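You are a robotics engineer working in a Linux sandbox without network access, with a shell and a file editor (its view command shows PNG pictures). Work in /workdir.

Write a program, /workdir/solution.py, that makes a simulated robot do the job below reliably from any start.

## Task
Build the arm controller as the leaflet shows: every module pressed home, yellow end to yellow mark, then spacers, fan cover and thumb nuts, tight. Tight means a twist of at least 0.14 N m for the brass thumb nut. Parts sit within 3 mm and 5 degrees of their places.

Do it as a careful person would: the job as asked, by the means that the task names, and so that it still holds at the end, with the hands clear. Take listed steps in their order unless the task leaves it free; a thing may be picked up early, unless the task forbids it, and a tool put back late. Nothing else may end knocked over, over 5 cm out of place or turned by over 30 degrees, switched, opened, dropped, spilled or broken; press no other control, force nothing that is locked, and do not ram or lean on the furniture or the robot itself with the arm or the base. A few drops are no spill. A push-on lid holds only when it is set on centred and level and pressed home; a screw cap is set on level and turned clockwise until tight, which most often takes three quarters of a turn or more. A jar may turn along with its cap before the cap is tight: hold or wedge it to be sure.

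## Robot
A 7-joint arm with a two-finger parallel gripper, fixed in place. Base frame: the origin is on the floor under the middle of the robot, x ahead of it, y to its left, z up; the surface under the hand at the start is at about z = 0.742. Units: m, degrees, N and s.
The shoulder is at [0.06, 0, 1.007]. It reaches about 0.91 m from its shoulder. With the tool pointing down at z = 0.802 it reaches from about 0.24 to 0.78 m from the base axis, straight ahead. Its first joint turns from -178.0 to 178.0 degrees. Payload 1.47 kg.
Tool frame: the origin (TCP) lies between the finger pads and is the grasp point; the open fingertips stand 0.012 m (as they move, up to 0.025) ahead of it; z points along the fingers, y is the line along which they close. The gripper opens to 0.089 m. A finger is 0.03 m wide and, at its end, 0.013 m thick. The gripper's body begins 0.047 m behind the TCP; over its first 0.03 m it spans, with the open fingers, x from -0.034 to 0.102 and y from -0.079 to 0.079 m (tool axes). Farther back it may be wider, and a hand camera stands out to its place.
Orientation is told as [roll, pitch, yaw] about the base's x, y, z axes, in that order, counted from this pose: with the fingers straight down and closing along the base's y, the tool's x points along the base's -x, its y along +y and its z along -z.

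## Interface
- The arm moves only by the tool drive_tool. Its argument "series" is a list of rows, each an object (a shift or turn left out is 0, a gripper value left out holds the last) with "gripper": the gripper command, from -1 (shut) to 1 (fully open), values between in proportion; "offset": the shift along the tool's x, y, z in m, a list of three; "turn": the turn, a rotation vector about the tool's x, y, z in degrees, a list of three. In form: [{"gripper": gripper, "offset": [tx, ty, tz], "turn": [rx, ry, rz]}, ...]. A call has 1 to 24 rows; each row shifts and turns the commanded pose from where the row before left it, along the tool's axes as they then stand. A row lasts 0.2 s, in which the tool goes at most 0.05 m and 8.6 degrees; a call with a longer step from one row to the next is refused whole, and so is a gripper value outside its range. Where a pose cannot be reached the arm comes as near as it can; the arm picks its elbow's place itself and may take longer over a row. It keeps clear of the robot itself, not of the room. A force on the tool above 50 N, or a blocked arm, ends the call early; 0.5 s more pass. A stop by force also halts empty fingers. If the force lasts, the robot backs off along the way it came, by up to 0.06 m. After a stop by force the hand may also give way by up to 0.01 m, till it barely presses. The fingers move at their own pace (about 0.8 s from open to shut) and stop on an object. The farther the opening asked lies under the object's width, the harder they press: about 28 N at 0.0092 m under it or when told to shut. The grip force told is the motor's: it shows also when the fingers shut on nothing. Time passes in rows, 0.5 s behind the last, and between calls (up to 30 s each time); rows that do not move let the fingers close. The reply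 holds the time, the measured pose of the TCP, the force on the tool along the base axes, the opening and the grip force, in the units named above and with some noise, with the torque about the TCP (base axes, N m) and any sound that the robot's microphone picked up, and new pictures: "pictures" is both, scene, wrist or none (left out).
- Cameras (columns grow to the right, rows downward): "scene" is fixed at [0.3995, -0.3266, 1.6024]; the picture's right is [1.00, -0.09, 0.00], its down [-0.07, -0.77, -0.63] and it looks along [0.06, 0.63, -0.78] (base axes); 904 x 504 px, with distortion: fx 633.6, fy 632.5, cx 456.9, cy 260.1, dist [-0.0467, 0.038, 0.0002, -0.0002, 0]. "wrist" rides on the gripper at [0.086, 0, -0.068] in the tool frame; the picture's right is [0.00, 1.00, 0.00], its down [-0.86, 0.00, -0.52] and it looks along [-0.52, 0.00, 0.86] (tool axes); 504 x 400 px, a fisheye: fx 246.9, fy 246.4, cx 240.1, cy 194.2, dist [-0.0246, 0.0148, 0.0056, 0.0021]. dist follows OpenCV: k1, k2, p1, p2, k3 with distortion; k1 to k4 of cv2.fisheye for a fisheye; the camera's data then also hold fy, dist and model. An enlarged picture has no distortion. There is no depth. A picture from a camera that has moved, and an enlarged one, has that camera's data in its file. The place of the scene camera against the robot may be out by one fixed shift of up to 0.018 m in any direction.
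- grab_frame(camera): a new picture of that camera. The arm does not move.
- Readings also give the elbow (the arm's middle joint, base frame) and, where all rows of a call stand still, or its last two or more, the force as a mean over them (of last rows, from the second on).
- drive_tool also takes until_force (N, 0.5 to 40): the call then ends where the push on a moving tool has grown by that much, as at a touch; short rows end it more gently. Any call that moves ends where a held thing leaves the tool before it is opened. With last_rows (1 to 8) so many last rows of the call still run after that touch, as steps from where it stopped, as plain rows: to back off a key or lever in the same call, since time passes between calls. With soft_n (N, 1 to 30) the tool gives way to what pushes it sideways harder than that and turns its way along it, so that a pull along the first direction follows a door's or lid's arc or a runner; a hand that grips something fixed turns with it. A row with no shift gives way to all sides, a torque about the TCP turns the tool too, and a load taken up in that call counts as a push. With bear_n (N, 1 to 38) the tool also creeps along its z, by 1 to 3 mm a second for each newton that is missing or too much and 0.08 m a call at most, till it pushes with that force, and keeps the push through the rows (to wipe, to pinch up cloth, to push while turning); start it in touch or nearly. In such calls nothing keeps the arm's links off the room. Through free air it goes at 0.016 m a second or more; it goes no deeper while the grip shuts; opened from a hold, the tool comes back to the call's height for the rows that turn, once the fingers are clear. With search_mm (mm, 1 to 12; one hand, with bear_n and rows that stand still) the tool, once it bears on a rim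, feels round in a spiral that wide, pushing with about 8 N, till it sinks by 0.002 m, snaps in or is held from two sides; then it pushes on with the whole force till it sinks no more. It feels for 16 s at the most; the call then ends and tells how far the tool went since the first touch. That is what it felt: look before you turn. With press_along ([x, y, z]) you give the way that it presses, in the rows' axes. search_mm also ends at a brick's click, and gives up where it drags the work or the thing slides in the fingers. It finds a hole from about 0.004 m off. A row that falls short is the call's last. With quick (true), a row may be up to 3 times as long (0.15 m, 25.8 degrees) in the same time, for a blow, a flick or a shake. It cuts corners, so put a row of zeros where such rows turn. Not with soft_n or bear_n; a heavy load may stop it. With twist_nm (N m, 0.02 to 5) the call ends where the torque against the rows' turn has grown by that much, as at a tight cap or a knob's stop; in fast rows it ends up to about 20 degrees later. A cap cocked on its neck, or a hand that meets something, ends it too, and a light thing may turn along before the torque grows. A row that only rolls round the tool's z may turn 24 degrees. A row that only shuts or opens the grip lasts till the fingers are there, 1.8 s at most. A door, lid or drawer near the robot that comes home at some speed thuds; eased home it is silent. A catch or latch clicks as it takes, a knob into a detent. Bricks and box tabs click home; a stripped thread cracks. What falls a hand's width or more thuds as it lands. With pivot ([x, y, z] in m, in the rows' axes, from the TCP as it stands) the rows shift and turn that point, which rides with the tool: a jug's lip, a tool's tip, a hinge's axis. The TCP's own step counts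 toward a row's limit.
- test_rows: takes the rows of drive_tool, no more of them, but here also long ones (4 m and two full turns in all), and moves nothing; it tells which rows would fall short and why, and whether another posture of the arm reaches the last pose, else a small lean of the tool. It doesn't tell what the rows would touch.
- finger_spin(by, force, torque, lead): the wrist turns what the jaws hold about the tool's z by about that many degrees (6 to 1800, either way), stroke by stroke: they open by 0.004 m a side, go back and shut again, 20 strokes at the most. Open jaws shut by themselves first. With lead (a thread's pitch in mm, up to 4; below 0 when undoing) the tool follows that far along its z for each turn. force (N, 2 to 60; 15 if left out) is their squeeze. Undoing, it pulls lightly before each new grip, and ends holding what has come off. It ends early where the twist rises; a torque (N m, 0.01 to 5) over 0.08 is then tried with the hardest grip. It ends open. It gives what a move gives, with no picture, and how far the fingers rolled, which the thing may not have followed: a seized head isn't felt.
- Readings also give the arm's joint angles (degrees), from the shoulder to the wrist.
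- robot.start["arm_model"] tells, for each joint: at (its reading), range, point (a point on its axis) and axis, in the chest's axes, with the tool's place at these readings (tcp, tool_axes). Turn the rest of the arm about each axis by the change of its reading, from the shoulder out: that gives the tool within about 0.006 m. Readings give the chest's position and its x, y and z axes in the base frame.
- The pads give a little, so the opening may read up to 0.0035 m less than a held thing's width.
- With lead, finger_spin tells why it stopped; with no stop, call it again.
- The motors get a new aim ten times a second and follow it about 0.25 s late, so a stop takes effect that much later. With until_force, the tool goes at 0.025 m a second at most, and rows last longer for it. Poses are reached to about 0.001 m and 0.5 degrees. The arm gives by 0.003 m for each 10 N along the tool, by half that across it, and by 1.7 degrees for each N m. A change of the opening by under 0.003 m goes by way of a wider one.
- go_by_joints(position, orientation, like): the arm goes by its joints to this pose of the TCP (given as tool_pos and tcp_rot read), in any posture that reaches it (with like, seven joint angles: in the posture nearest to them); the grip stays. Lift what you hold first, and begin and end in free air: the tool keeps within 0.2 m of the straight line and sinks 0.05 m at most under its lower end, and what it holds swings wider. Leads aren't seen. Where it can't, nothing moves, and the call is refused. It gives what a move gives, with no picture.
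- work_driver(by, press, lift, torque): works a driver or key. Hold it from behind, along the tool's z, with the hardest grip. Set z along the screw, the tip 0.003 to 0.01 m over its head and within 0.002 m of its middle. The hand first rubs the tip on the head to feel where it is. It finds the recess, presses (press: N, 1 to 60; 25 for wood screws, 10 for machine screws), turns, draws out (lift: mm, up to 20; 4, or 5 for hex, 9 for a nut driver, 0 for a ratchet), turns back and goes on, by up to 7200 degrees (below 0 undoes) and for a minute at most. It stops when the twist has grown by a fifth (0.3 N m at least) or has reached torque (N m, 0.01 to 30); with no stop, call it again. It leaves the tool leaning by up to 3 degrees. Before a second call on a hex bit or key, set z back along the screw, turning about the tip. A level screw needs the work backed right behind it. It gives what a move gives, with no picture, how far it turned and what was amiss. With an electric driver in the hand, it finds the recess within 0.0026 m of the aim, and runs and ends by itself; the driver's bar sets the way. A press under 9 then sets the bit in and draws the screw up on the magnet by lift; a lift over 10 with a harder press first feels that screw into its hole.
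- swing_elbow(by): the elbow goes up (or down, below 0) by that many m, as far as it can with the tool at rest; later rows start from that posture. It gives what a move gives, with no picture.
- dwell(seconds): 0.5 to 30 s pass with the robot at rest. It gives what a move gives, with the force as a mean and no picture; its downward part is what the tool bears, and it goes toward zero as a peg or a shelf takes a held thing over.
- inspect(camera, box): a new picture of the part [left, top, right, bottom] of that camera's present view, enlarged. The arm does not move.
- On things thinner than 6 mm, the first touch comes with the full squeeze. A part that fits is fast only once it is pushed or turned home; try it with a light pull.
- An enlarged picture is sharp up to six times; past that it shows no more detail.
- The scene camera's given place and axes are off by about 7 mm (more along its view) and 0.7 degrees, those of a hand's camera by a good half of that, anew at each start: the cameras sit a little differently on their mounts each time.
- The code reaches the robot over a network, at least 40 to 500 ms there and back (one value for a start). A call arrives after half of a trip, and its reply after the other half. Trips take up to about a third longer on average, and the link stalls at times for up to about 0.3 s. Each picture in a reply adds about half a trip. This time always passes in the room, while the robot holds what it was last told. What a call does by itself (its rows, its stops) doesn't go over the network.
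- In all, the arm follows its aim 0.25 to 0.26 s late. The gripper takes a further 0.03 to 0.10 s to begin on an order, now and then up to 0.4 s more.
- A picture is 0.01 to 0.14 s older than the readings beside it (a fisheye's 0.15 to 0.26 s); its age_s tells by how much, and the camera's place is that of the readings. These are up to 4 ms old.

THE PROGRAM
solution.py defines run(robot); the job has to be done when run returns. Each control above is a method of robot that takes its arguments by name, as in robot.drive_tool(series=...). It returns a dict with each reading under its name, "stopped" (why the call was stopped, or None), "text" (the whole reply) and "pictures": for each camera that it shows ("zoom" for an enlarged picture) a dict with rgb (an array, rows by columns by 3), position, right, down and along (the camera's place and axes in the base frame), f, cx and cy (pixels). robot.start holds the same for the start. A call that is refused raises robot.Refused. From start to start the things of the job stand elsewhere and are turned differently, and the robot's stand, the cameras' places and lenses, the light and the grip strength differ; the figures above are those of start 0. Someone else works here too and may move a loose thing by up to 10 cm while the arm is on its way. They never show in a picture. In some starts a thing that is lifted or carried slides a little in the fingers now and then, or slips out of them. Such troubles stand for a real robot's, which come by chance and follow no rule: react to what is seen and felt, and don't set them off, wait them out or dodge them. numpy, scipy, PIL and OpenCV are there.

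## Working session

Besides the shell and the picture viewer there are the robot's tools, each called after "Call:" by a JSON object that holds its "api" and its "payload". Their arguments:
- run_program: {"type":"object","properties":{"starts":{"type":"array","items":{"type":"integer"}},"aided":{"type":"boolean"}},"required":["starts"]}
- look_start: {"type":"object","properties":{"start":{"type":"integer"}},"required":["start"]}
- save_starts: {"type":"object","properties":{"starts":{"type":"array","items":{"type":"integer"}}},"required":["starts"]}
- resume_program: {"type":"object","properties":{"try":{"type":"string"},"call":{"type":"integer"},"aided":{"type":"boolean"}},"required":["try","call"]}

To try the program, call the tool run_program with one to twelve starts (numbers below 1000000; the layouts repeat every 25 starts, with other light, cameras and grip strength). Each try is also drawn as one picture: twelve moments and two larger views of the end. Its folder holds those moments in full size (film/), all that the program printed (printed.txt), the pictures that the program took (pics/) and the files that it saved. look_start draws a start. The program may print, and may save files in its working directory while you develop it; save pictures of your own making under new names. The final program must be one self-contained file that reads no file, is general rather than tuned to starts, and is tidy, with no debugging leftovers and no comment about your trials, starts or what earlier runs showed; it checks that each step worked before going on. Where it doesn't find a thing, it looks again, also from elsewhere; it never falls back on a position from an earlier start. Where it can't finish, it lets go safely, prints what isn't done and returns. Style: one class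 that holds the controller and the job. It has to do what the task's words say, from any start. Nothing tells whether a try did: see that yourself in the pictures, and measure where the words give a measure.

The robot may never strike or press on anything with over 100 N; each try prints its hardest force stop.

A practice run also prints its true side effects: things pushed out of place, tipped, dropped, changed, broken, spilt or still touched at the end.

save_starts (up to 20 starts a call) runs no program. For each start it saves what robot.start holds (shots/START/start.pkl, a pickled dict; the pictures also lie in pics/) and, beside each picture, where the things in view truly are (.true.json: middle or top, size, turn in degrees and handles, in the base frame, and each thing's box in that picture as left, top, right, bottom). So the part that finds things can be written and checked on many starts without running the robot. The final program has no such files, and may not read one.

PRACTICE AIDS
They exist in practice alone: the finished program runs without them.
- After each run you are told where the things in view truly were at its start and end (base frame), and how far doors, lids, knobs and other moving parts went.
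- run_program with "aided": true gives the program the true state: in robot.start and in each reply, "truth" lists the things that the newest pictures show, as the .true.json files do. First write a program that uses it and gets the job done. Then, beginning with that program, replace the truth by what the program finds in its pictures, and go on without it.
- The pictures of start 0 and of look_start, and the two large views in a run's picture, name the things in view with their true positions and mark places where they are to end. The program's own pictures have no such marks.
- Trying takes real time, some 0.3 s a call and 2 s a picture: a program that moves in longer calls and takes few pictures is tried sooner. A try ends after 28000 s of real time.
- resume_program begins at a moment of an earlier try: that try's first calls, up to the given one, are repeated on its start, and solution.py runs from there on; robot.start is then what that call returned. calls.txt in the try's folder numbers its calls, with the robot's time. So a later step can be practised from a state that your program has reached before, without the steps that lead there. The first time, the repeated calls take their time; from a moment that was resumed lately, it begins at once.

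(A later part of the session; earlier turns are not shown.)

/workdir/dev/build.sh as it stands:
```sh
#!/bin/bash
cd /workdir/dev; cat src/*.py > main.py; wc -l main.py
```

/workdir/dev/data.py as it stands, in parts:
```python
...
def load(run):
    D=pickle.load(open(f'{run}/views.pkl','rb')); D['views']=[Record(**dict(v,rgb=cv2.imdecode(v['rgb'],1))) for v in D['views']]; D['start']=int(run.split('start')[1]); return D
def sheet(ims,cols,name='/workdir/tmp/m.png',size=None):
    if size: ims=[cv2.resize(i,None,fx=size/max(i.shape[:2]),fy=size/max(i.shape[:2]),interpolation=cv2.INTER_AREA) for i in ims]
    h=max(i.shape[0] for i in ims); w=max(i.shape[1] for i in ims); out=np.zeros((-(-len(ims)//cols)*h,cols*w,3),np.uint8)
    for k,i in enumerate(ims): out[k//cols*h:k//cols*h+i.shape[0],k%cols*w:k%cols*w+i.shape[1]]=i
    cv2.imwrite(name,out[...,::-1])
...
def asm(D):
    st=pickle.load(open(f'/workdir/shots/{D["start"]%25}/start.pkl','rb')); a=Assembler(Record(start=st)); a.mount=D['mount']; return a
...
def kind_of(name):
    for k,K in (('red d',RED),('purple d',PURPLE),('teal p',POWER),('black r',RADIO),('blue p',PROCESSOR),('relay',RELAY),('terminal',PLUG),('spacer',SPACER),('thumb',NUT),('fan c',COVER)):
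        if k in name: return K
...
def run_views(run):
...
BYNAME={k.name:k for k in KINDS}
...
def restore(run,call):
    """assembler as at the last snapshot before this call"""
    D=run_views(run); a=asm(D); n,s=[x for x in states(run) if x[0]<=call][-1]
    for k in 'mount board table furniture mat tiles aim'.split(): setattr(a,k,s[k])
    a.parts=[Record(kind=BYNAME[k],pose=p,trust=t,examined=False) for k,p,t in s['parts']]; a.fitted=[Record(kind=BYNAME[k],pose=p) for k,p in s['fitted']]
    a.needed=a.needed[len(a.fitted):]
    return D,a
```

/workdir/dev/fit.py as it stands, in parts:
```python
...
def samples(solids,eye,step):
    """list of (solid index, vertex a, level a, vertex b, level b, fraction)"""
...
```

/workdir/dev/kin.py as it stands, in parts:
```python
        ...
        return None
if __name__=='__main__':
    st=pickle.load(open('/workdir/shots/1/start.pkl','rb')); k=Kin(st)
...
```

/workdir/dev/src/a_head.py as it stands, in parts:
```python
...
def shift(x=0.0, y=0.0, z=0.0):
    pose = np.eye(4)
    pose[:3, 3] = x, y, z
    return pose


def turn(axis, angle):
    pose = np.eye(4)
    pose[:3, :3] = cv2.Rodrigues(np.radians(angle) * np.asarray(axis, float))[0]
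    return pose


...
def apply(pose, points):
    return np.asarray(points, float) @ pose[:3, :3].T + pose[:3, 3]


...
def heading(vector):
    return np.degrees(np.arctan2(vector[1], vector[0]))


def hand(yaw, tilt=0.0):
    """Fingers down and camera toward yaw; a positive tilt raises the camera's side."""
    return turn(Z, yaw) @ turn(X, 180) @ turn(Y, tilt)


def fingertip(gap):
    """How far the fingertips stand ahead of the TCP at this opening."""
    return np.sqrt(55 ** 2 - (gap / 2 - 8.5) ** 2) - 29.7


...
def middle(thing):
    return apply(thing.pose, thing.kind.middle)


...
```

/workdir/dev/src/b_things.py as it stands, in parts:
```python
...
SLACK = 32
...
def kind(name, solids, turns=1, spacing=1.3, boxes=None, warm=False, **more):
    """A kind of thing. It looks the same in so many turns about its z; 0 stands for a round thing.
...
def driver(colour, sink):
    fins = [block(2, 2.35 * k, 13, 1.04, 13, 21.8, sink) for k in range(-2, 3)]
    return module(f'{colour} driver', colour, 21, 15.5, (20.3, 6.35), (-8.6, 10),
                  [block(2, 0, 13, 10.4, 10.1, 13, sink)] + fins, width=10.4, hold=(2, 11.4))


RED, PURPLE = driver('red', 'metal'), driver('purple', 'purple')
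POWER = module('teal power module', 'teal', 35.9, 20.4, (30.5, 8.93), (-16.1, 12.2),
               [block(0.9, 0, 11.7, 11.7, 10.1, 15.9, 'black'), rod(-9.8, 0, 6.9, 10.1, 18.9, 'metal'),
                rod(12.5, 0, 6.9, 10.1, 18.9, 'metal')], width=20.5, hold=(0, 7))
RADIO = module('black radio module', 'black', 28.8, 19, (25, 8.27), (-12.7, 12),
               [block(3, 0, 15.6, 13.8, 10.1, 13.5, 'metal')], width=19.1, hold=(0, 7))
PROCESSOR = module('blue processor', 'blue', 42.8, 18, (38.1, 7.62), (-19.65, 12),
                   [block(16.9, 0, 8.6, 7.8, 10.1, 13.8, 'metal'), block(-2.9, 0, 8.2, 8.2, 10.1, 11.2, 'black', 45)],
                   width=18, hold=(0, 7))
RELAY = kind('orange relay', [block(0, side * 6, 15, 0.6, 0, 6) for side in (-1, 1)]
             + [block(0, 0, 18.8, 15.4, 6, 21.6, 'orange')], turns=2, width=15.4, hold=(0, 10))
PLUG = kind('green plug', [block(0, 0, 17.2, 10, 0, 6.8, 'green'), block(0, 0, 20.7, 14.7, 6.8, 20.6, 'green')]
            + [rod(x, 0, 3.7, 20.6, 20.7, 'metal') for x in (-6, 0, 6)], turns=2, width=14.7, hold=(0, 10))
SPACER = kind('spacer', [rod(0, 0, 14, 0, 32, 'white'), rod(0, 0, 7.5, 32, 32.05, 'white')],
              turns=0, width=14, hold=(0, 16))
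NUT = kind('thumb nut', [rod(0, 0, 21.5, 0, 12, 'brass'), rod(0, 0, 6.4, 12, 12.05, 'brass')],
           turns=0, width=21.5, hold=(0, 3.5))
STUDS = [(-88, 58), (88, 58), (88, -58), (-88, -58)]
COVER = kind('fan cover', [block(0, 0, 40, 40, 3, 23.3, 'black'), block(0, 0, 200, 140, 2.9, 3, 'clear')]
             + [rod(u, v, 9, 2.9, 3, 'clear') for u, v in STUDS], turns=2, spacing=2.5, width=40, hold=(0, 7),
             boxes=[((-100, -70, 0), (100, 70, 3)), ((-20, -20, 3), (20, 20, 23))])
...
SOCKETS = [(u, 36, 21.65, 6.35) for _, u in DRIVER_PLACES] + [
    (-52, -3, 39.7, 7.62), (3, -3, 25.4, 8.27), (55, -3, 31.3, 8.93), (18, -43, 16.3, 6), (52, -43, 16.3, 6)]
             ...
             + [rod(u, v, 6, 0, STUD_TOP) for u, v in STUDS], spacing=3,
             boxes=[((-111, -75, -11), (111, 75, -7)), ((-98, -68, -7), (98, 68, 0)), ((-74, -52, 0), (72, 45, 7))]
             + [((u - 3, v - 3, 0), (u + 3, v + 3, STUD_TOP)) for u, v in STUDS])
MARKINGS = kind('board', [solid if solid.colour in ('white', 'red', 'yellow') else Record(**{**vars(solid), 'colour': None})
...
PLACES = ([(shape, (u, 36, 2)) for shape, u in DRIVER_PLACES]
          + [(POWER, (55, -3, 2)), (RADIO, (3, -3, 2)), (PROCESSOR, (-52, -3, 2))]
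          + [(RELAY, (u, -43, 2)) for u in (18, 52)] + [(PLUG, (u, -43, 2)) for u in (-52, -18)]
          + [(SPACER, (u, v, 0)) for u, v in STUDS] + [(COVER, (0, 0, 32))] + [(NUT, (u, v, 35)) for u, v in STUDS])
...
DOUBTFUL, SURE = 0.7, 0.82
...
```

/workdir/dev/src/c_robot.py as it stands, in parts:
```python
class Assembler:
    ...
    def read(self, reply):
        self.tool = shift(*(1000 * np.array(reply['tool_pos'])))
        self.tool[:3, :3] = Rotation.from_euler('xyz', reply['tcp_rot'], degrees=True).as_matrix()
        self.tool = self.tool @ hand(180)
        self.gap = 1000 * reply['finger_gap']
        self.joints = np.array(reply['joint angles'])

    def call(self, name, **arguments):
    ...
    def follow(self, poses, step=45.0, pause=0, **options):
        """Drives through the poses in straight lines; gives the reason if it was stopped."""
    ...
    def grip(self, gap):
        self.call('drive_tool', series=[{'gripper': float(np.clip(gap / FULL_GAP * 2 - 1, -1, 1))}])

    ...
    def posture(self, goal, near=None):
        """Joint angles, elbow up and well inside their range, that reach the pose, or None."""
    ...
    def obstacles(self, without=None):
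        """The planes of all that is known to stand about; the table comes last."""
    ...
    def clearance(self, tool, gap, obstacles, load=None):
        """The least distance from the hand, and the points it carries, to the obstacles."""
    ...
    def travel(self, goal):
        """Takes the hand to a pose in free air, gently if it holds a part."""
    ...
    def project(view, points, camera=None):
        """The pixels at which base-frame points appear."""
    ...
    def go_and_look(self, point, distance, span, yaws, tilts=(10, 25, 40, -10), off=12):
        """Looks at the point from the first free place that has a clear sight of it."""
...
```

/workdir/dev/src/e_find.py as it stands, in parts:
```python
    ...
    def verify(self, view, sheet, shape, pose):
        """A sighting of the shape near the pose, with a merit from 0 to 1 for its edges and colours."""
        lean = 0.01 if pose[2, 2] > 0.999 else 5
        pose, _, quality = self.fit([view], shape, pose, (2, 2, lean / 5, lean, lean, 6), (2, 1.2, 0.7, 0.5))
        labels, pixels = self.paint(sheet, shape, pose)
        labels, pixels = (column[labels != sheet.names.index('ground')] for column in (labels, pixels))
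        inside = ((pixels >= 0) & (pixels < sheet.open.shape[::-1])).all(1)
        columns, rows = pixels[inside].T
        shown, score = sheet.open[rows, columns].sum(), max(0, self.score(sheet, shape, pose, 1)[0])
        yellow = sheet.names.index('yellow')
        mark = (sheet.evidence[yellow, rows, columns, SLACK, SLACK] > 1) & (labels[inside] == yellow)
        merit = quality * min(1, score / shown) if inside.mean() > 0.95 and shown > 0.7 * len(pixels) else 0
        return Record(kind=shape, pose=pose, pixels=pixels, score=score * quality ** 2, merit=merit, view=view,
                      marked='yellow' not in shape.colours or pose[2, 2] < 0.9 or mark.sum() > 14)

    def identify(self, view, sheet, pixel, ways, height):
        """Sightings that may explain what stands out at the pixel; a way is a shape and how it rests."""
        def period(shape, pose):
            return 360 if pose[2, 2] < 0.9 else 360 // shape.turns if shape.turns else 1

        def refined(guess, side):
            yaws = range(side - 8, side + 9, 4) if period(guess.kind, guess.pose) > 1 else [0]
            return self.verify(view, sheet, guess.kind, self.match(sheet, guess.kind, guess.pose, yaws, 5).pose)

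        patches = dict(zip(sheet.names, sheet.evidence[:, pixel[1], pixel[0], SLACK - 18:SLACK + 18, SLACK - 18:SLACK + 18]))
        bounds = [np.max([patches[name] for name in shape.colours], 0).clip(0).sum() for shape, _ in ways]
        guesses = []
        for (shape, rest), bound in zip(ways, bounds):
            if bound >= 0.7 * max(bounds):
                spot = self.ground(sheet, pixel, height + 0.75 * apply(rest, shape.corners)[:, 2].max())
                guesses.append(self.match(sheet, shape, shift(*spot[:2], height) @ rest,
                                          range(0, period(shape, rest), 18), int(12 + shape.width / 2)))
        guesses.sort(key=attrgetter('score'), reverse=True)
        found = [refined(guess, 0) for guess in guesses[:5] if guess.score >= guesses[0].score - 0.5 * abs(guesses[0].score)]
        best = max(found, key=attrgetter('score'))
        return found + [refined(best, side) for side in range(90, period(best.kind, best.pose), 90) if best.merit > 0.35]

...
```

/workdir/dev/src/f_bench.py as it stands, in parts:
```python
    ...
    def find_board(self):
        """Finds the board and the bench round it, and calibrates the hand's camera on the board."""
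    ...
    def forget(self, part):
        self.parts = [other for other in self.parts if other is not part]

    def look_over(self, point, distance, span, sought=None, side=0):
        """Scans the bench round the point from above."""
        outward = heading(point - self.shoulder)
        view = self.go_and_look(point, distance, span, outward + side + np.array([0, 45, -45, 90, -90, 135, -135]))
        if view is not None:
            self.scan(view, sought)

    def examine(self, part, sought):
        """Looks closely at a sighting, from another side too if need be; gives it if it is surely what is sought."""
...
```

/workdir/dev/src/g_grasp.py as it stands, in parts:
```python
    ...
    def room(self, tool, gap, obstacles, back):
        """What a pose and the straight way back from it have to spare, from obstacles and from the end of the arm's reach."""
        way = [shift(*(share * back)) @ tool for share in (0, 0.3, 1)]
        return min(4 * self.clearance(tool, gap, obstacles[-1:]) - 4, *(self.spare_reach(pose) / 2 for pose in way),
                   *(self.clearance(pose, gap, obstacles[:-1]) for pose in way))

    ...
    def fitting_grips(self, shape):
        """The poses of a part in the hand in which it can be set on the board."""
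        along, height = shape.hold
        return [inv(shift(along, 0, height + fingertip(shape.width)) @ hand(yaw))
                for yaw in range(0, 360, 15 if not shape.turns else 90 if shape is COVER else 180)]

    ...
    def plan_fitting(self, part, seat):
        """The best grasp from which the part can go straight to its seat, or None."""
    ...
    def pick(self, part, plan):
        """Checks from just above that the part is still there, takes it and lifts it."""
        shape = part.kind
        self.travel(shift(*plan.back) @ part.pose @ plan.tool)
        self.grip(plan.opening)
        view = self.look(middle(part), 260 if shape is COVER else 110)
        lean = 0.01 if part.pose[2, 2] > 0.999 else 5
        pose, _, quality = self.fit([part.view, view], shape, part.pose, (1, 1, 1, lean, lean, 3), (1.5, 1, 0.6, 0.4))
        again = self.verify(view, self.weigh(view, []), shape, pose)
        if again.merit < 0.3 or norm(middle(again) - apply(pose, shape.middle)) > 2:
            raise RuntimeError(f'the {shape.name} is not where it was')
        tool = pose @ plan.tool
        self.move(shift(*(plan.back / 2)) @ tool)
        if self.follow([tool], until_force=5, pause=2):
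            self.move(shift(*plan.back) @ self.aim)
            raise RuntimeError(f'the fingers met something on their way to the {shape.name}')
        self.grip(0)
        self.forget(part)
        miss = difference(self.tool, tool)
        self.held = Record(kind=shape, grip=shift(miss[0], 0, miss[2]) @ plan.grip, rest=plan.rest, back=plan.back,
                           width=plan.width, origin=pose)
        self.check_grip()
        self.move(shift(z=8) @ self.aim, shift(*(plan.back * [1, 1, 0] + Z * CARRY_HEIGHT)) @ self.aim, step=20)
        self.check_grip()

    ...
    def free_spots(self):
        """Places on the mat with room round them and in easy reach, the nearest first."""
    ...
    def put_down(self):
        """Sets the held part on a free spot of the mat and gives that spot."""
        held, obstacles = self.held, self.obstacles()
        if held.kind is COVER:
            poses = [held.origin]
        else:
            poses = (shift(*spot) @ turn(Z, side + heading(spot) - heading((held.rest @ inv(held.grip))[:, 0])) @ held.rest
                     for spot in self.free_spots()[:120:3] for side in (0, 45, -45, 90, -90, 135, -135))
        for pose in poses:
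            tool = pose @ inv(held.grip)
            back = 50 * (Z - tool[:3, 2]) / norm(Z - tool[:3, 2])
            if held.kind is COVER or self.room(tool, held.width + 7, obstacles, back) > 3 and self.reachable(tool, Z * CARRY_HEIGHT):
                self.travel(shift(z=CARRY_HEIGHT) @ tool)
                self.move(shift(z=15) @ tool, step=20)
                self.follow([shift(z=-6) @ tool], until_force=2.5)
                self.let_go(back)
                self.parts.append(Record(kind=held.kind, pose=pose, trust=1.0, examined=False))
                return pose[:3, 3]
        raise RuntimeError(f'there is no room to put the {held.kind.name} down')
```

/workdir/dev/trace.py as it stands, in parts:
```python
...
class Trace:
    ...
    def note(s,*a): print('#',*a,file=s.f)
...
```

```bash
cd /workdir; cat > dev/crop.py <<'EOF'
# crop.py run half cols call:u:v ...
from data import *
D=run_views(sys.argv[1]); a=asm(D); L=[]; h=float(sys.argv[2])
for c in sys.argv[4:]:
    c=c.split(':'); v=D['by'][int(c[0])]
    if len(c)>1: P=apply(D['board'],(float(c[1]),float(c[2]),0)); px=a.project(v,P); r=h*v.focal[0]/norm(P-v.camera[:3,3])
    else: px=np.array(v.rgb.shape[1::-1])/2; r=h*v.focal[0]/160
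    k=150/r; im=cv2.warpAffine(v.rgb,np.array([[k,0,150-k*px[0]],[0,k,150-k*px[1]]]),(300,300),flags=cv2.INTER_CUBIC); cv2.putText(im,c[0],(4,14),0,.5,(255,255,0),1); L.append(im)
sheet(L,int(sys.argv[3]))
EOF
python3 dev/crop.py 013_start2 24 5 308 321 333 351 354 357 361 373 379 389 401 410 414 426 268
```

```text
(no output)
```

View /workdir/tmp/m.png

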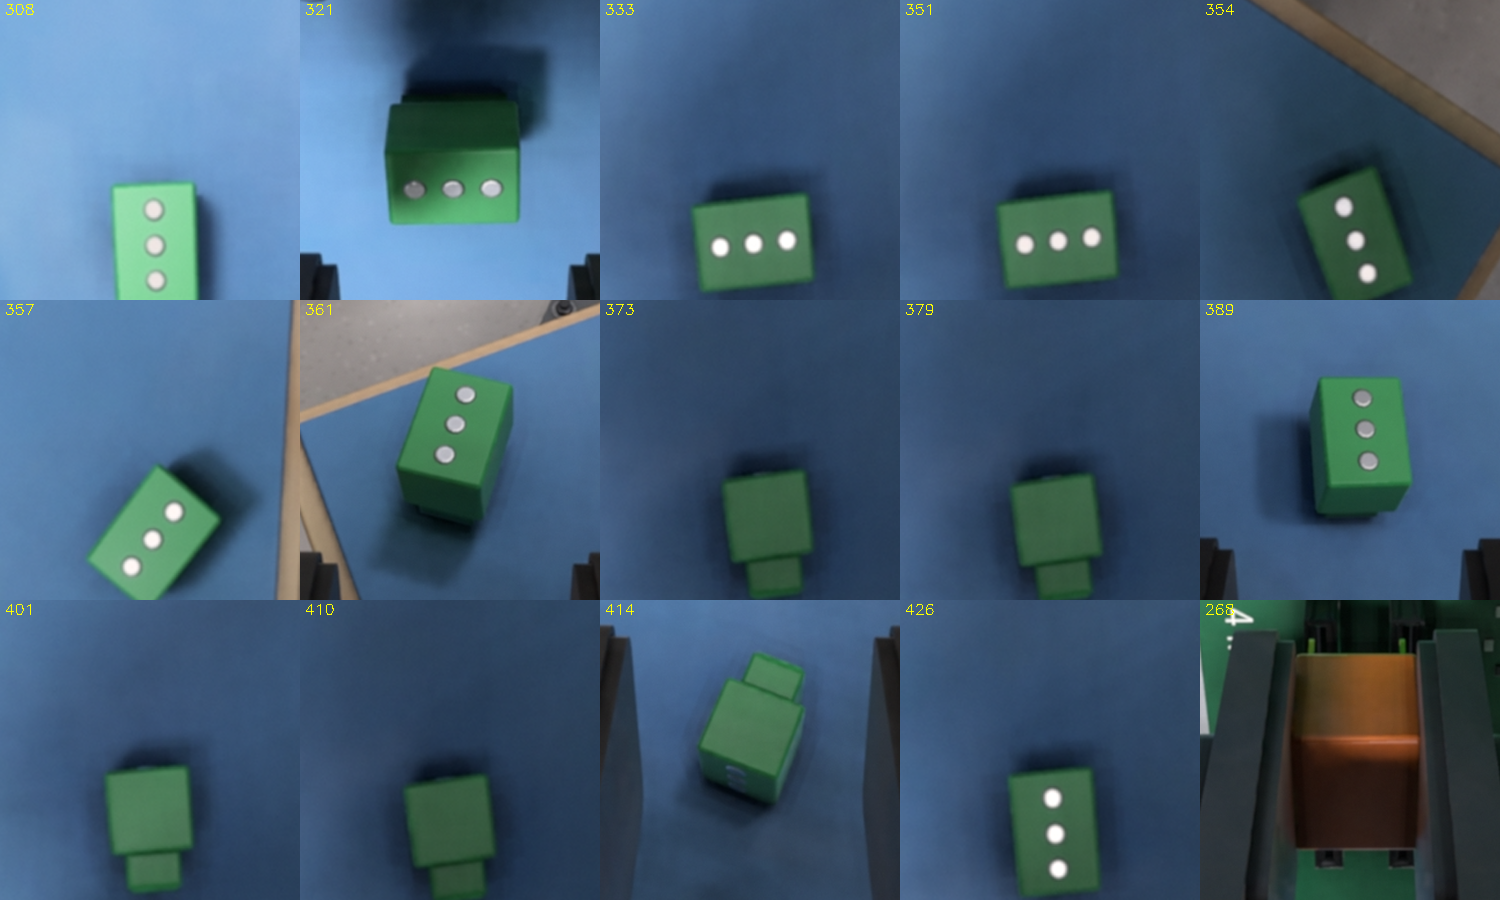

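```bash
cd /workdir; cp -r dev/src dev/src_013; python3 - <<'EOF'
import re
p='dev/src/b_things.py'; s=open(p).read()
s=s.replace("width=10.4, hold=(2, 11.4))","width=10.4, hold=(2, 11.4, 0))")
s=s.replace("width=20.5, hold=(0, 7))","width=35.9, hold=(0, 2.5, 90))").replace("width=19.1, hold=(0, 7))","width=28.8, hold=(0, 2.5, 90))").replace("width=18, hold=(0, 7))","width=42.8, hold=(0, 2.5, 90))")
s=s.replace("hold=(0, 10))","hold=(0, 10, 0))").replace("hold=(0, 16))","hold=(0, 16, 0))").replace("hold=(0, 3.5))","hold=(0, 2.5, 0))").replace("width=40, hold=(0, 7),","width=40, hold=(0, 7, 0),")
s=s.replace("""((-98, -68, -7), (98, 68, 0)), ((-74, -52, 0), (72, 45, 7))]
""","""((-98, -68, -7), (98, 68, 0)), ((-64, -51, 0), (-6, -35, 8))]
             + [((u - length / 2, v - row - 2.2, 0), (u + length / 2, v + row + 2.2, 8)) for u, v, length, row in SOCKETS]
""")
open(p,'w').write(s)
p='dev/src/g_grasp.py'; s=open(p).read()
s=s.replace("""        along, height = shape.hold
        return [inv(shift(along, 0, height + fingertip(shape.width)) @ hand(yaw))""","""        along, height, across = shape.hold
        return [inv(shift(along, 0, height + fingertip(shape.width)) @ hand(across + yaw))""")
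s=s.replace("if again.merit < 0.3 or norm(middle(again) - apply(pose, shape.middle)) > 2:","if max(again.merit, again.quality - 0.3) < 0.3 or norm(middle(again) - apply(pose, shape.middle)) > 2:")
s=s.replace("if self.follow([tool], until_force=5, pause=2):","if self.follow([tool], until_force=5, pause=2) and self.tool[2, 3] > tool[2, 3] + 2:")
s=s.replace("self.room(tool, held.width + 7, obstacles, back) > 3","self.room(tool, held.width + 7, obstacles, back) > 1")
open(p,'w').write(s)
p='dev/src/e_find.py'; s=open(p).read()
s=s.replace("merit=merit, view=view,","merit=merit, view=view, quality=quality,")
s=s.replace("int(12 + shape.width / 2)))","int(12 + shape.size[1] / 2) if shape is not COVER else SLACK))")
open(p,'w').write(s)
EOF
dev/build.sh
cat > dev/e9.py <<'EOF'
"""Practice only: drop parts from a tilted hand and photograph how they lie."""
from dev import *
import dev
from data import kind_of
class Drop(Dev):
    def scan(s,view,sought=None): return super().scan(view,None)
    def truth(s,shape,pt):
        T=[t for t in s.tr.log[-1].get('truth') or [] if kind_of(t['name']) is shape]
        return min(T,key=lambda t:norm(np.array(t['centre'][:2])*1e3-pt[:2]),default=None)
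    def work(s):
        rng=np.random.default_rng(int(os.getcwd().split('start')[-1].split('/')[0]) if 'start' in os.getcwd() else int(s.tool[0,3]*1e3))
        s.find_board()
        for tile in s.tiles: s.look_over(tile,330,260)
        s.samples=[]
        order=[POWER,RADIO,PROCESSOR,RED,PURPLE,RELAY,PLUG,NUT,RED,PURPLE,RELAY,PLUG,SPACER]
        for shape in order:
            try:
                s.tr.note('=====',shape.name)
                c=[p for p in s.parts if p.kind is shape and p.trust>SURE and not hasattr(p,'done')]
                if not c: continue
                part=s.examine(min(c,key=lambda p:abs(norm(middle(p)[:2])-500)),shape)
                if part is None: continue
                plan=s.plan_fitting(part,s.board@shift(*[pl for k,pl in PLACES if k is shape][0]))
                if plan is None: s.forget(part); continue
                s.pick(part,plan)
                for spot in s.free_spots()[:40:4]:
                    tool=shift(*spot)@shift(z=rng.uniform(60,85))@turn(Z,heading(spot)+rng.uniform(-50,50))@hand(0,rng.uniform(0,50))@turn(X,rng.uniform(-35,35))@shift(z=-25)
                    if s.posture(tool) is not None and s.clearance(tool,s.gap+20,s.obstacles())>10: break
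                s.travel(tool); s.grip(s.gap+20); s.held=None; s.call('dwell',seconds=1.5)
                pt=spot
                s.go_and_look(pt,330,300,heading(pt-s.shoulder)+np.array([0,45,-45,90,-90]))
                t=s.truth(shape,pt); s.tr.note('truth',t)
                if t is None: continue
                pt=np.array(t['centre'])*1e3; first=len(s.views)-1
                s.parts.append(Record(kind=shape,pose=shift(*pt[:2],s.table),trust=1,done=1,examined=True))
                o=heading(pt-s.shoulder)
                s.go_and_look(pt,200,150,o+np.array([0,45,-45,90,-90]))
                s.go_and_look(pt,170,110,o+np.array([55,35,75,0]),(45,35,25,10))
                s.go_and_look(pt,170,110,o-np.array([55,35,75,0]),(45,35,25,10))
                s.samples.append((shape.name,t,list(range(first,len(s.views))))); pickle.dump(s.samples,open('samples.pkl','wb'))
            except RuntimeError as e:
                s.tr.note('!!!!!',e)
                s.follow([shift(z=max(0,s.table+100-s.tool[2,3]))@s.tool]); s.grip(50); s.held=None
def run(robot): dev.run(robot,Drop)
EOF
cat solution.py; cat > solution.py <<'EOF'
import sys; sys.path.insert(0,'/workdir/dev')
from e9 import run
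EOF
python3 -c "import solution"
```

```text
1185 main.py
import sys; sys.path.insert(0,'/workdir/dev')
from dev import run
```

Call:
{"api": "run_program", "payload": {"starts": [25,28,31,33,35,32], "aided": true}}

```text
start 25: the program ran to its end; ended at 435 s after 297 calls; force stops 0; side effects: ctl radio on the floor; picture: runs/014_start25/film.png
truly, at the start (base frame, m): white cover spacer middle [0.571, 0.302, 0.758], turned 101.0 degrees; white cover spacer middle [0.387, 0.527, 0.758], turned 164.0 degrees; white cover spacer middle [0.619, 0.315, 0.758], turned -155.0 degrees; white cover spacer middle [0.431, 0.666, 0.758], turned -51.0 degrees; clear fan cover middle [0.286, 0.375, 0.753], turned 44.0 degrees; red driver module middle [0.661, 0.272, 0.753], turned 0.0 degrees; purple driver module middle [0.594, 0.148, 0.753], turned -98.0 degrees; purple driver module middle [0.615, 0.046, 0.753], turned -176.0 degrees; red driver module middle [0.797, 0.217, 0.753], turned 71.0 degrees; blue processor stick middle [0.368, 0.201, 0.749], turned -57.0 degrees; black radio module middle [0.689, 0.01, 0.749], turned 8.0 degrees; teal power module middle [0.718, 0.186, 0.752], turned -141.0 degrees; orange relay middle [0.313, 0.263, 0.753], turned -139.0 degrees; orange relay middle [0.672, 0.09, 0.753], turned -127.0 degrees; green terminal plug middle [0.479, 0.407, 0.752], turned 36.0 degrees; green terminal plug middle [0.484, 0.054, 0.752], turned -63.0 degrees
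truly, at the end (base frame, m): white cover spacer middle [0.601, 0.197, 0.749], turned -8.0 degrees; white cover spacer middle [0.619, 0.315, 0.758], turned -155.0 degrees; white cover spacer middle [0.431, 0.666, 0.758], turned -51.0 degrees; clear fan cover middle [0.286, 0.375, 0.753], turned 44.0 degrees; red driver module middle [0.633, -0.02, 0.749], turned -35.0 degrees; purple driver module middle [0.619, 0.199, 0.75], turned 111.0 degrees; purple driver module middle [0.615, 0.046, 0.753], turned -176.0 degrees; red driver module middle [0.797, 0.217, 0.753], turned 71.0 degrees; blue processor stick middle [0.602, 0.077, 0.751], turned -109.0 degrees; teal power module middle [0.68, 0.235, 0.752], turned -144.0 degrees; orange relay middle [0.403, 0.17, 0.751], turned 87.0 degrees; orange relay middle [0.672, 0.09, 0.753], turned -127.0 degrees; green terminal plug middle [0.65, 0.167, 0.749], turned 170.0 degrees; green terminal plug middle [0.545, 0.02, 0.752], turned -50.0 degrees; brass thumb nut middle [0.41, 0.142, 0.748], turned -31.0 degrees; brass thumb nut middle [0.769, 0.118, 0.748], turned -59.0 degrees
done 0 t None cpu 19

start 28: the program ran to its end; ended at 310 s after 230 calls; force stops 0; side effects: ctl driver on the floor; ctl processor on the floor; picture: runs/014_start28/film.png
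truly, at the start (base frame, m): white cover spacer middle [0.427, 0.515, 0.758], turned -87.0 degrees; white cover spacer middle [0.519, 0.396, 0.758], turned -70.0 degrees; white cover spacer middle [0.325, 0.345, 0.758], turned -179.0 degrees; white cover spacer middle [0.445, 0.454, 0.758], turned 81.0 degrees; clear fan cover middle [0.257, 0.452, 0.753], turned 34.0 degrees; red driver module middle [0.649, 0.198, 0.753], turned -160.0 degrees; purple driver module middle [0.61, 0.234, 0.753], turned 165.0 degrees; purple driver module middle [0.581, 0.109, 0.753], turned -59.0 degrees; red driver module middle [0.755, 0.247, 0.753], turned 64.0 degrees; blue processor stick middle [0.724, 0.13, 0.749], turned -116.0 degrees; black radio module middle [0.525, 0.189, 0.749], turned 63.0 degrees; teal power module middle [0.376, 0.171, 0.752], turned -172.0 degrees; orange relay middle [0.622, 0.314, 0.753], turned -21.0 degrees; orange relay middle [0.706, 0.193, 0.753], turned 118.0 degrees; green terminal plug middle [0.439, 0.147, 0.752], turned -124.0 degrees; green terminal plug middle [0.301, 0.266, 0.752], turned 112.0 degrees
truly, at the end (base frame, m): white cover spacer middle [0.427, 0.515, 0.758], turned -87.0 degrees; white cover spacer middle [0.519, 0.396, 0.758], turned -70.0 degrees; white cover spacer middle [0.521, 0.114, 0.749], turned -64.0 degrees; white cover spacer middle [0.445, 0.454, 0.758], turned 81.0 degrees; clear fan cover middle [0.257, 0.452, 0.753], turned 34.0 degrees; purple driver module middle [0.625, 0.172, 0.749], turned -69.0 degrees; purple driver module middle [0.646, 0.1, 0.753], turned 167.0 degrees; red driver module middle [0.755, 0.247, 0.753], turned 64.0 degrees; black radio module middle [0.525, 0.189, 0.749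], turned 63.0 degrees; teal power module middle [0.419, 0.176, 0.752], turned -5.0 degrees; orange relay middle [0.622, 0.314, 0.753], turned -21.0 degrees; orange relay middle [0.706, 0.193, 0.753], turned 118.0 degrees; green terminal plug middle [0.439, 0.147, 0.752], turned -124.0 degrees; green terminal plug middle [0.301, 0.266, 0.752], turned 112.0 degrees; brass thumb nut middle [0.577, 0.173, 0.748], turned 80.0 degrees; brass thumb nut middle [0.567, 0.368, 0.748], turned 101.0 degrees
done 0 t None cpu 19

start 31: the program ran to its end; ended at 448 s after 311 calls; force stops 0; side effects: none; picture: runs/014_start31/film.png
truly, at the start (base frame, m): white cover spacer middle [0.253, 0.655, 0.758], turned 104.0 degrees; white cover spacer middle [0.228, 0.465, 0.758], turned -65.0 degrees; white cover spacer middle [0.425, 0.401, 0.758], turned 154.0 degrees; white cover spacer middle [0.248, 0.747, 0.758], turned -135.0 degrees; clear fan cover middle [0.096, 0.521, 0.753], turned -128.0 degrees; red driver module middle [0.49, 0.115, 0.753], turned -101.0 degrees; purple driver module middle [0.469, 0.205, 0.753], turned -34.0 degrees; purple driver module middle [0.705, 0.376, 0.753], turned -164.0 degrees; red driver module middle [0.469, 0.387, 0.753], turned 16.0 degrees; blue processor stick middle [0.344, 0.443, 0.749], turned 120.0 degrees; black radio module middle [0.435, 0.171, 0.749], turned -101.0 degrees; teal power module middle [0.275, 0.227, 0.752], turned 98.0 degrees; orange relay middle [0.54, 0.192, 0.753], turned 73.0 degrees; orange relay middle [0.374, 0.206, 0.753], turned -171.0 degrees; green terminal plug middle [0.172, 0.308, 0.752], turned -179.0 degrees; green terminal plug middle [0.143, 0.353, 0.752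], turned 61.0 degrees
truly, at the end (base frame, m): white cover spacer middle [0.253, 0.655, 0.758], turned 104.0 degrees; white cover spacer middle [0.193, 0.332, 0.749], turned 166.0 degrees; white cover spacer middle [0.425, 0.401, 0.758], turned 154.0 degrees; white cover spacer middle [0.248, 0.747, 0.758], turned -135.0 degrees; clear fan cover middle [0.096, 0.521, 0.753], turned -128.0 degrees; red driver module middle [0.452, 0.158, 0.749], turned -80.0 degrees; purple driver module middle [0.47, 0.251, 0.749], turned -5.0 degrees; purple driver module middle [0.705, 0.376, 0.753], turned -164.0 degrees; red driver module middle [0.37, 0.528, 0.752], turned 155.0 degrees; blue processor stick middle [0.344, 0.443, 0.749], turned 120.0 degrees; black radio module middle [0.509, 0.179, 0.749], turned -22.0 degrees; teal power module middle [0.308, 0.15, 0.751], turned -118.0 degrees; orange relay middle [0.54, 0.192, 0.753], turned 73.0 degrees; orange relay middle [0.374, 0.206, 0.753], turned -171.0 degrees; green terminal plug middle [0.16, 0.44, 0.752], turned -88.0 degrees; green terminal plug middle [0.33, 0.148, 0.755], turned 91.0 degrees
done 0 t None cpu 22

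start 33: the program ran to its end; ended at 458 s after 294 calls; force stops 0; side effects: ctl driver on the floor; picture: runs/014_start33/film.png
truly, at the start (base frame, m): white cover spacer middle [0.432, 0.62, 0.758], turned -139.0 degrees; white cover spacer middle [0.322, 0.572, 0.758], turned -69.0 degrees; white cover spacer middle [0.378, 0.391, 0.758], turned -109.0 degrees; white cover spacer middle [0.567, 0.217, 0.758], turned -124.0 degrees; clear fan cover middle [0.249, 0.422, 0.753], turned 49.0 degrees; red driver module middle [0.529, 0.369, 0.753], turned -85.0 degrees; purple driver module middle [0.68, 0.129, 0.753], turned 95.0 degrees; purple driver module middle [0.415, 0.157, 0.753], turned -59.0 degrees; red driver module middle [0.594, 0.049, 0.753], turned -72.0 degrees; blue processor stick middle [0.595, 0.176, 0.749], turned 152.0 degrees; black radio module middle [0.384, 0.204, 0.749], turned -11.0 degrees; teal power module middle [0.804, 0.238, 0.752], turned -101.0 degrees; orange relay middle [0.555, 0.099, 0.753], turned 20.0 degrees; orange relay middle [0.439, 0.109, 0.753], turned -143.0 degrees; green terminal plug middle [0.542, 0.14, 0.752], turned -162.0 degrees; green terminal plug middle [0.752, 0.151, 0.752], turned -157.0 degrees
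truly, at the end (base frame, m): white cover spacer middle [0.432, 0.62, 0.758], turned -139.0 degrees; white cover spacer middle [0.322, 0.572, 0.758], turned -69.0 degrees; white cover spacer middle [0.415, 0.151, 0.749], turned 106.0 degrees; white cover spacer middle [0.567, 0.217, 0.758], turned -124.0 degrees; clear fan cover middle [0.249, 0.422, 0.753], turned 49.0 degrees; red driver module middle [0.319, 0.189, 0.753], turned -116.0 degrees; purple driver module middle [0.552, 0.052, 0.749], turned 139.0 degrees; red driver module middle [0.641, 0.156, 0.749], turned -60.0 degrees; blue processor stick middle [0.516, 0.035, 0.748], turned -43.0 degrees; black radio module middle [0.384, 0.204, 0.749], turned -11.0 degrees; teal power module middle [0.804, 0.238, 0.752], turned -101.0 degrees; orange relay middle [0.557, 0.099, 0.753], turned 21.0 degrees; orange relay middle [0.535, 0.073, 0.75], turned -21.0 degrees; green terminal plug middle [0.454, 0.055, 0.752], turned 121.0 degrees; green terminal plug middle [0.752, 0.151, 0.752], turned -157.0 degrees; brass thumb nut middle [0.383, 0.505, 0.748], turned -166.0 degrees
done 0 t None cpu 21

start 35: the program ran to its end; ended at 334 s after 255 calls; force stops 0; side effects: none; picture: runs/014_start35/film.png
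truly, at the start (base frame, m): white cover spacer middle [0.282, 0.675, 0.758], turned -46.0 degrees; white cover spacer middle [0.446, 0.405, 0.758], turned -176.0 degrees; white cover spacer middle [0.256, 0.724, 0.758], turned -27.0 degrees; white cover spacer middle [0.344, 0.719, 0.758], turned -117.0 degrees; clear fan cover middle [0.245, 0.525, 0.753], turned 38.0 degrees; red driver module middle [0.534, 0.388, 0.753], turned -79.0 degrees; purple driver module middle [0.502, 0.287, 0.753], turned -93.0 degrees; purple driver module middle [0.53, 0.068, 0.753], turned 91.0 degrees; red driver module middle [0.433, 0.186, 0.753], turned -16.0 degrees; blue processor stick middle [0.298, 0.274, 0.749], turned 46.0 degrees; black radio module middle [0.244, 0.321, 0.749], turned 162.0 degrees; teal power module middle [0.532, 0.226, 0.752], turned -6.0 degrees; orange relay middle [0.562, 0.289, 0.753], turned -119.0 degrees; orange relay middle [0.406, 0.15, 0.753], turned -170.0 degrees; green terminal plug middle [0.507, 0.16, 0.752], turned 131.0 degrees; green terminal plug middle [0.465, 0.207, 0.752], turned 47.0 degrees
truly, at the end (base frame, m): white cover spacer middle [0.282, 0.675, 0.758], turned -46.0 degrees; white cover spacer middle [0.413, 0.178, 0.749], turned -176.0 degrees; white cover spacer middle [0.256, 0.724, 0.758], turned -27.0 degrees; white cover spacer middle [0.344, 0.719, 0.758], turned -117.0 degrees; clear fan cover middle [0.245, 0.525, 0.753], turned 38.0 degrees; red driver module middle [0.534, 0.388, 0.753], turned -79.0 degrees; purple driver module middle [0.471, 0.173, 0.749], turned -165.0 degrees; purple driver module middle [0.53, 0.068, 0.753], turned 91.0 degrees; red driver module middle [0.513, 0.127,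 0.751], turned 108.0 degrees; blue processor stick middle [0.298, 0.274, 0.749], turned 46.0 degrees; black radio module middle [0.244, 0.321, 0.749], turned 162.0 degrees; teal power module middle [0.559, 0.109, 0.751], turned -176.0 degrees; orange relay middle [0.562, 0.289, 0.753], turned -119.0 degrees; orange relay middle [0.442, 0.246, 0.753], turned 153.0 degrees; green terminal plug middle [0.491, 0.146, 0.749], turned 128.0 degrees; green terminal plug middle [0.482, 0.233, 0.749], turned -111.0 degrees
done 0 t None cpu 20

start 32: the program ran to its end; ended at 360 s after 268 calls; force stops 0; side effects: ctl driver on the floor; ctl relay on the floor; picture: runs/014_start32/film.png
truly, at the start (base frame, m): white cover spacer middle [0.415, 0.646, 0.758], turned -135.0 degrees; white cover spacer middle [0.489, 0.487, 0.758], turned -71.0 degrees; white cover spacer middle [0.439, 0.625, 0.758], turned -71.0 degrees; white cover spacer middle [0.367, 0.672, 0.758], turned 62.0 degrees; clear fan cover middle [0.281, 0.492, 0.753], turned -151.0 degrees; red driver module middle [0.417, 0.263, 0.753], turned -52.0 degrees; purple driver module middle [0.61, 0.105, 0.753], turned -100.0 degrees; purple driver module middle [0.584, 0.154, 0.753], turned -19.0 degrees; red driver module middle [0.57, 0.064, 0.753], turned -93.0 degrees; blue processor stick middle [0.593, 0.214, 0.749], turned 158.0 degrees; black radio module middle [0.355, 0.245, 0.749], turned 25.0 degrees; teal power module middle [0.625, 0.248, 0.752], turned 128.0 degrees; orange relay middle [0.773, 0.254, 0.753], turned 133.0 degrees; orange relay middle [0.543, 0.133, 0.753], turned -166.0 degrees; green terminal plug middle [0.525, 0.17, 0.752], turned -51.0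 degrees; green terminal plug middle [0.582, 0.381, 0.752], turned 177.0 degrees
truly, at the end (base frame, m): white cover spacer middle [0.415, 0.646, 0.758], turned -135.0 degrees; white cover spacer middle [0.548, 0.143, 0.758], turned -104.0 degrees; white cover spacer middle [0.439, 0.625, 0.758], turned -71.0 degrees; white cover spacer middle [0.367, 0.672, 0.758], turned 62.0 degrees; clear fan cover middle [0.281, 0.492, 0.753], turned -151.0 degrees; red driver module middle [0.419, 0.263, 0.753], turned -54.0 degrees; purple driver module middle [0.61, 0.105, 0.753], turned -100.0 degrees; purple driver module middle [0.372, 0.303, 0.751], turned -102.0 degrees; blue processor stick middle [0.629, 0.156, 0.749], turned 111.0 degrees; black radio module middle [0.46, 0.18, 0.749], turned -162.0 degrees; teal power module middle [0.625, 0.248, 0.752], turned 128.0 degrees; orange relay middle [0.773, 0.254, 0.753], turned 133.0 degrees; green terminal plug middle [0.385, 0.255, 0.749], turned -132.0 degrees; green terminal plug middle [0.582, 0.381, 0.752], turned 177.0 degrees; brass thumb nut middle [0.662, 0.31, 0.748], turned 152.0 degrees; brass thumb nut middle [0.669, 0.211, 0.748], turned 21.0 degrees
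done 0 t None cpu 20
```

```bash
cd /workdir; grep -h -B4 '!!!!!' runs/014_*/trace.txt | grep -v '^--' | cut -c1-170 | head -70; grep -h -m2 truth runs/014_start25/trace.txt; grep -h 'g=0.0' runs/014_*/trace.txt | awk '{for(i=1;i<=NF;i++) if($i=="gap") printf "%s%s ", $(i+1), ($(i+2)!=""?"*":"")}'
```

```text
56 dwell  t82.8 [718.2, 186.4, 819.5] [-0.1, 0.1, 129.5] gap 45.8
57 inspect box=[161, 118, 323, 280]
# fit pick teal power module q0.39 [-0.0, -0.0, 0.09, -0.0, 0.0, -0.0]
# verify pick teal powe@[217.0, 121.0] y-96 m0.00 [-0.0, 1.0, 0.0, -0.0, -0.0, -0.16]
# !!!!! the teal power module is not where it was
# verify pick purple dr@[243.0, -52.0] y-132 m0.83 [-0.01, 0.07, -0.0, 0.0, 0.0, 0.11]
229 drive series=1 t341.5 [614.0, 45.7, 804.0] [-0.1, -0.1, -176.3] gap 20.1
230 drive series=3 until_force=5 t343.4 [613.8, 45.8, 785.1] [-0.2, -0.2, -176.3] gap 20.1 STOP stopped in row 2: the force on the tool changed by as much as was asked
231 drive series=2 t344.6 [611.6, 45.4, 835.5] [-0.1, -0.1, -176.3] gap 20.1
# !!!!! the fingers met something on their way to the purple driver
# verify pick orange re@[286.0, 49.0] y117 m0.79 [-0.52, -0.14, -0.0, -0.0, 0.0, -0.35]
170 drive series=1 t242.1 [538.8, 191.8, 803.2] [-0.1, 0.2, -107.9] gap 25.1
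171 drive series=3 until_force=5 t243.9 [537.6, 191.5, 781.1] [-0.1, 0.2, -107.9] gap 25.3 STOP stopped in row 2: the force on the tool changed by as much as was asked
172 drive series=2 t244.9 [537.3, 191.3, 830.2] [-0.1, 0.2, -107.8] gap 25.2
# !!!!! the fingers met something on their way to the orange relay
152 drive series=1 t201.1 [543.6, 132.2, 802.5] [0.0, 0.1, -165.6] gap 25.7
153 drive series=3 until_force=5 t203.1 [542.5, 132.3, 777.7] [0.0, 0.1, -165.6] gap 25.2
154 drive series=1 g=0.0 t204.2 [542.5, 132.2, 777.7] [0.0, 0.1, -165.6] gap 15.7
155 drive series=4 t205.6 [542.3, 133.1, 841.8] [0.0, 0.1, -165.6] gap 0.2
# !!!!! the orange relay does not sit in the fingers as it should
# verify pick orange re@[171.0, -110.0] y149 m0.61 [-0.15, -0.06, -0.0, -0.0, -0.0, -0.33]
230 drive series=1 t312.4 [522.2, 124.7, 801.1] [0.0, 0.1, -76.1] gap 25.2
231 drive series=3 until_force=5 t314.3 [521.8, 124.6, 775.7] [-0.1, 0.1, -76.1] gap 25.2
232 drive series=1 g=0.0 t315.3 [521.9, 124.6, 775.8] [0.0, 0.1, -76.1] gap 21.8
# !!!!! the orange relay does not sit in the fingers as it should
95 dwell  t120.3 [406.0, 150.4, 827.0] [0.2, -0.2, -169.6] gap 25.6
96 inspect box=[162, 114, 319, 271]
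# fit pick orange relay q0.40 [-0.01, -0.0, -0.18, 0.0, -0.0, 0.05]
# verify pick orange re@[171.0, -124.0] y55 m0.00 [0.77, 0.0, -0.0, -0.0, -0.0, -0.08]
# !!!!! the orange relay is not where it was
# truth {'name': 'black radio module', 'centre': [0.797, -0.302, 0.007], 'size': [0.029, 0.019, 0.014], 'yaw': 176.0, 'tilt': 180, 'foot_top_z': [0.0, 0.014]}
# truth {'name': 'blue processor stick', 'centre': [0.602, 0.077, 0.751], 'size': [0.043, 0.018, 0.014], 'yaw': -109.0, 'tilt': 90, 'foot_top_z': [0.742, 0.76]}
29.2 42.9 10.8 10.1 16.0 15.2 14.8 13.8 36.1 42.7 10.6 10.7 22.2 10.2 13.6 36.3 29.1 10.5 10.3 15.1 21.5 10.3 15.0 13.8 28.9 43.0 10.4 15.7 15.3 10.6 21.8 14.1 42.8 10.4 10.4 15.5 15.5 20.8 10.5 10.7 13.5 35.8 15.0 21.4 10.6 10.5 15.4 13.4 
```

```bash
cd /workdir; cat > tmp/d3.py <<'EOF'
import sys; sys.path.insert(0,'/workdir/dev')
from data import *
def samples():
    out=[]
    for run in sorted(glob.glob('/workdir/runs/014*')):
        D=run_views(run); a=asm(D); a.mount=D['mount']; a.board=D['board']; a.table=a.board[2,3]-11; a.furniture=D['furniture']; a.mat=D['mat']
        for name,t,idx in pickle.load(open(run+'/samples.pkl','rb')): out.append(Record(run=run,a=a,kind=BYNAME[name],t=t,P=np.array(t['centre'])*1e3,views=[D['views'][i] for i in idx]))
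    return sorted(out,key=lambda s:[k.name for k in KINDS].index(s.kind.name))
def crop(a,v,P,h=26,n=180):
    px=a.project(v,P); r=h*v.focal[0]/norm(P-v.camera[:3,3]); k=n/2/r
    M=np.array([[k,0,n/2-k*px[0]],[0,k,n/2-k*px[1]]]); return cv2.warpAffine(v.rgb,M,(n,n),flags=cv2.INTER_CUBIC),M
if __name__=='__main__':
    S=samples(); print(len(S)); L=[]
    for i,s in enumerate(S):
        im,_=crop(s.a,s.views[min(2,len(s.views)-1)],s.P); cv2.putText(im,f'{i} z{s.P[2]-742:.0f}',(4,14),0,.5,(255,255,0),1); L.append(im)
    sheet(L,9)
EOF
python3 tmp/d3.py
```

```text
42
```

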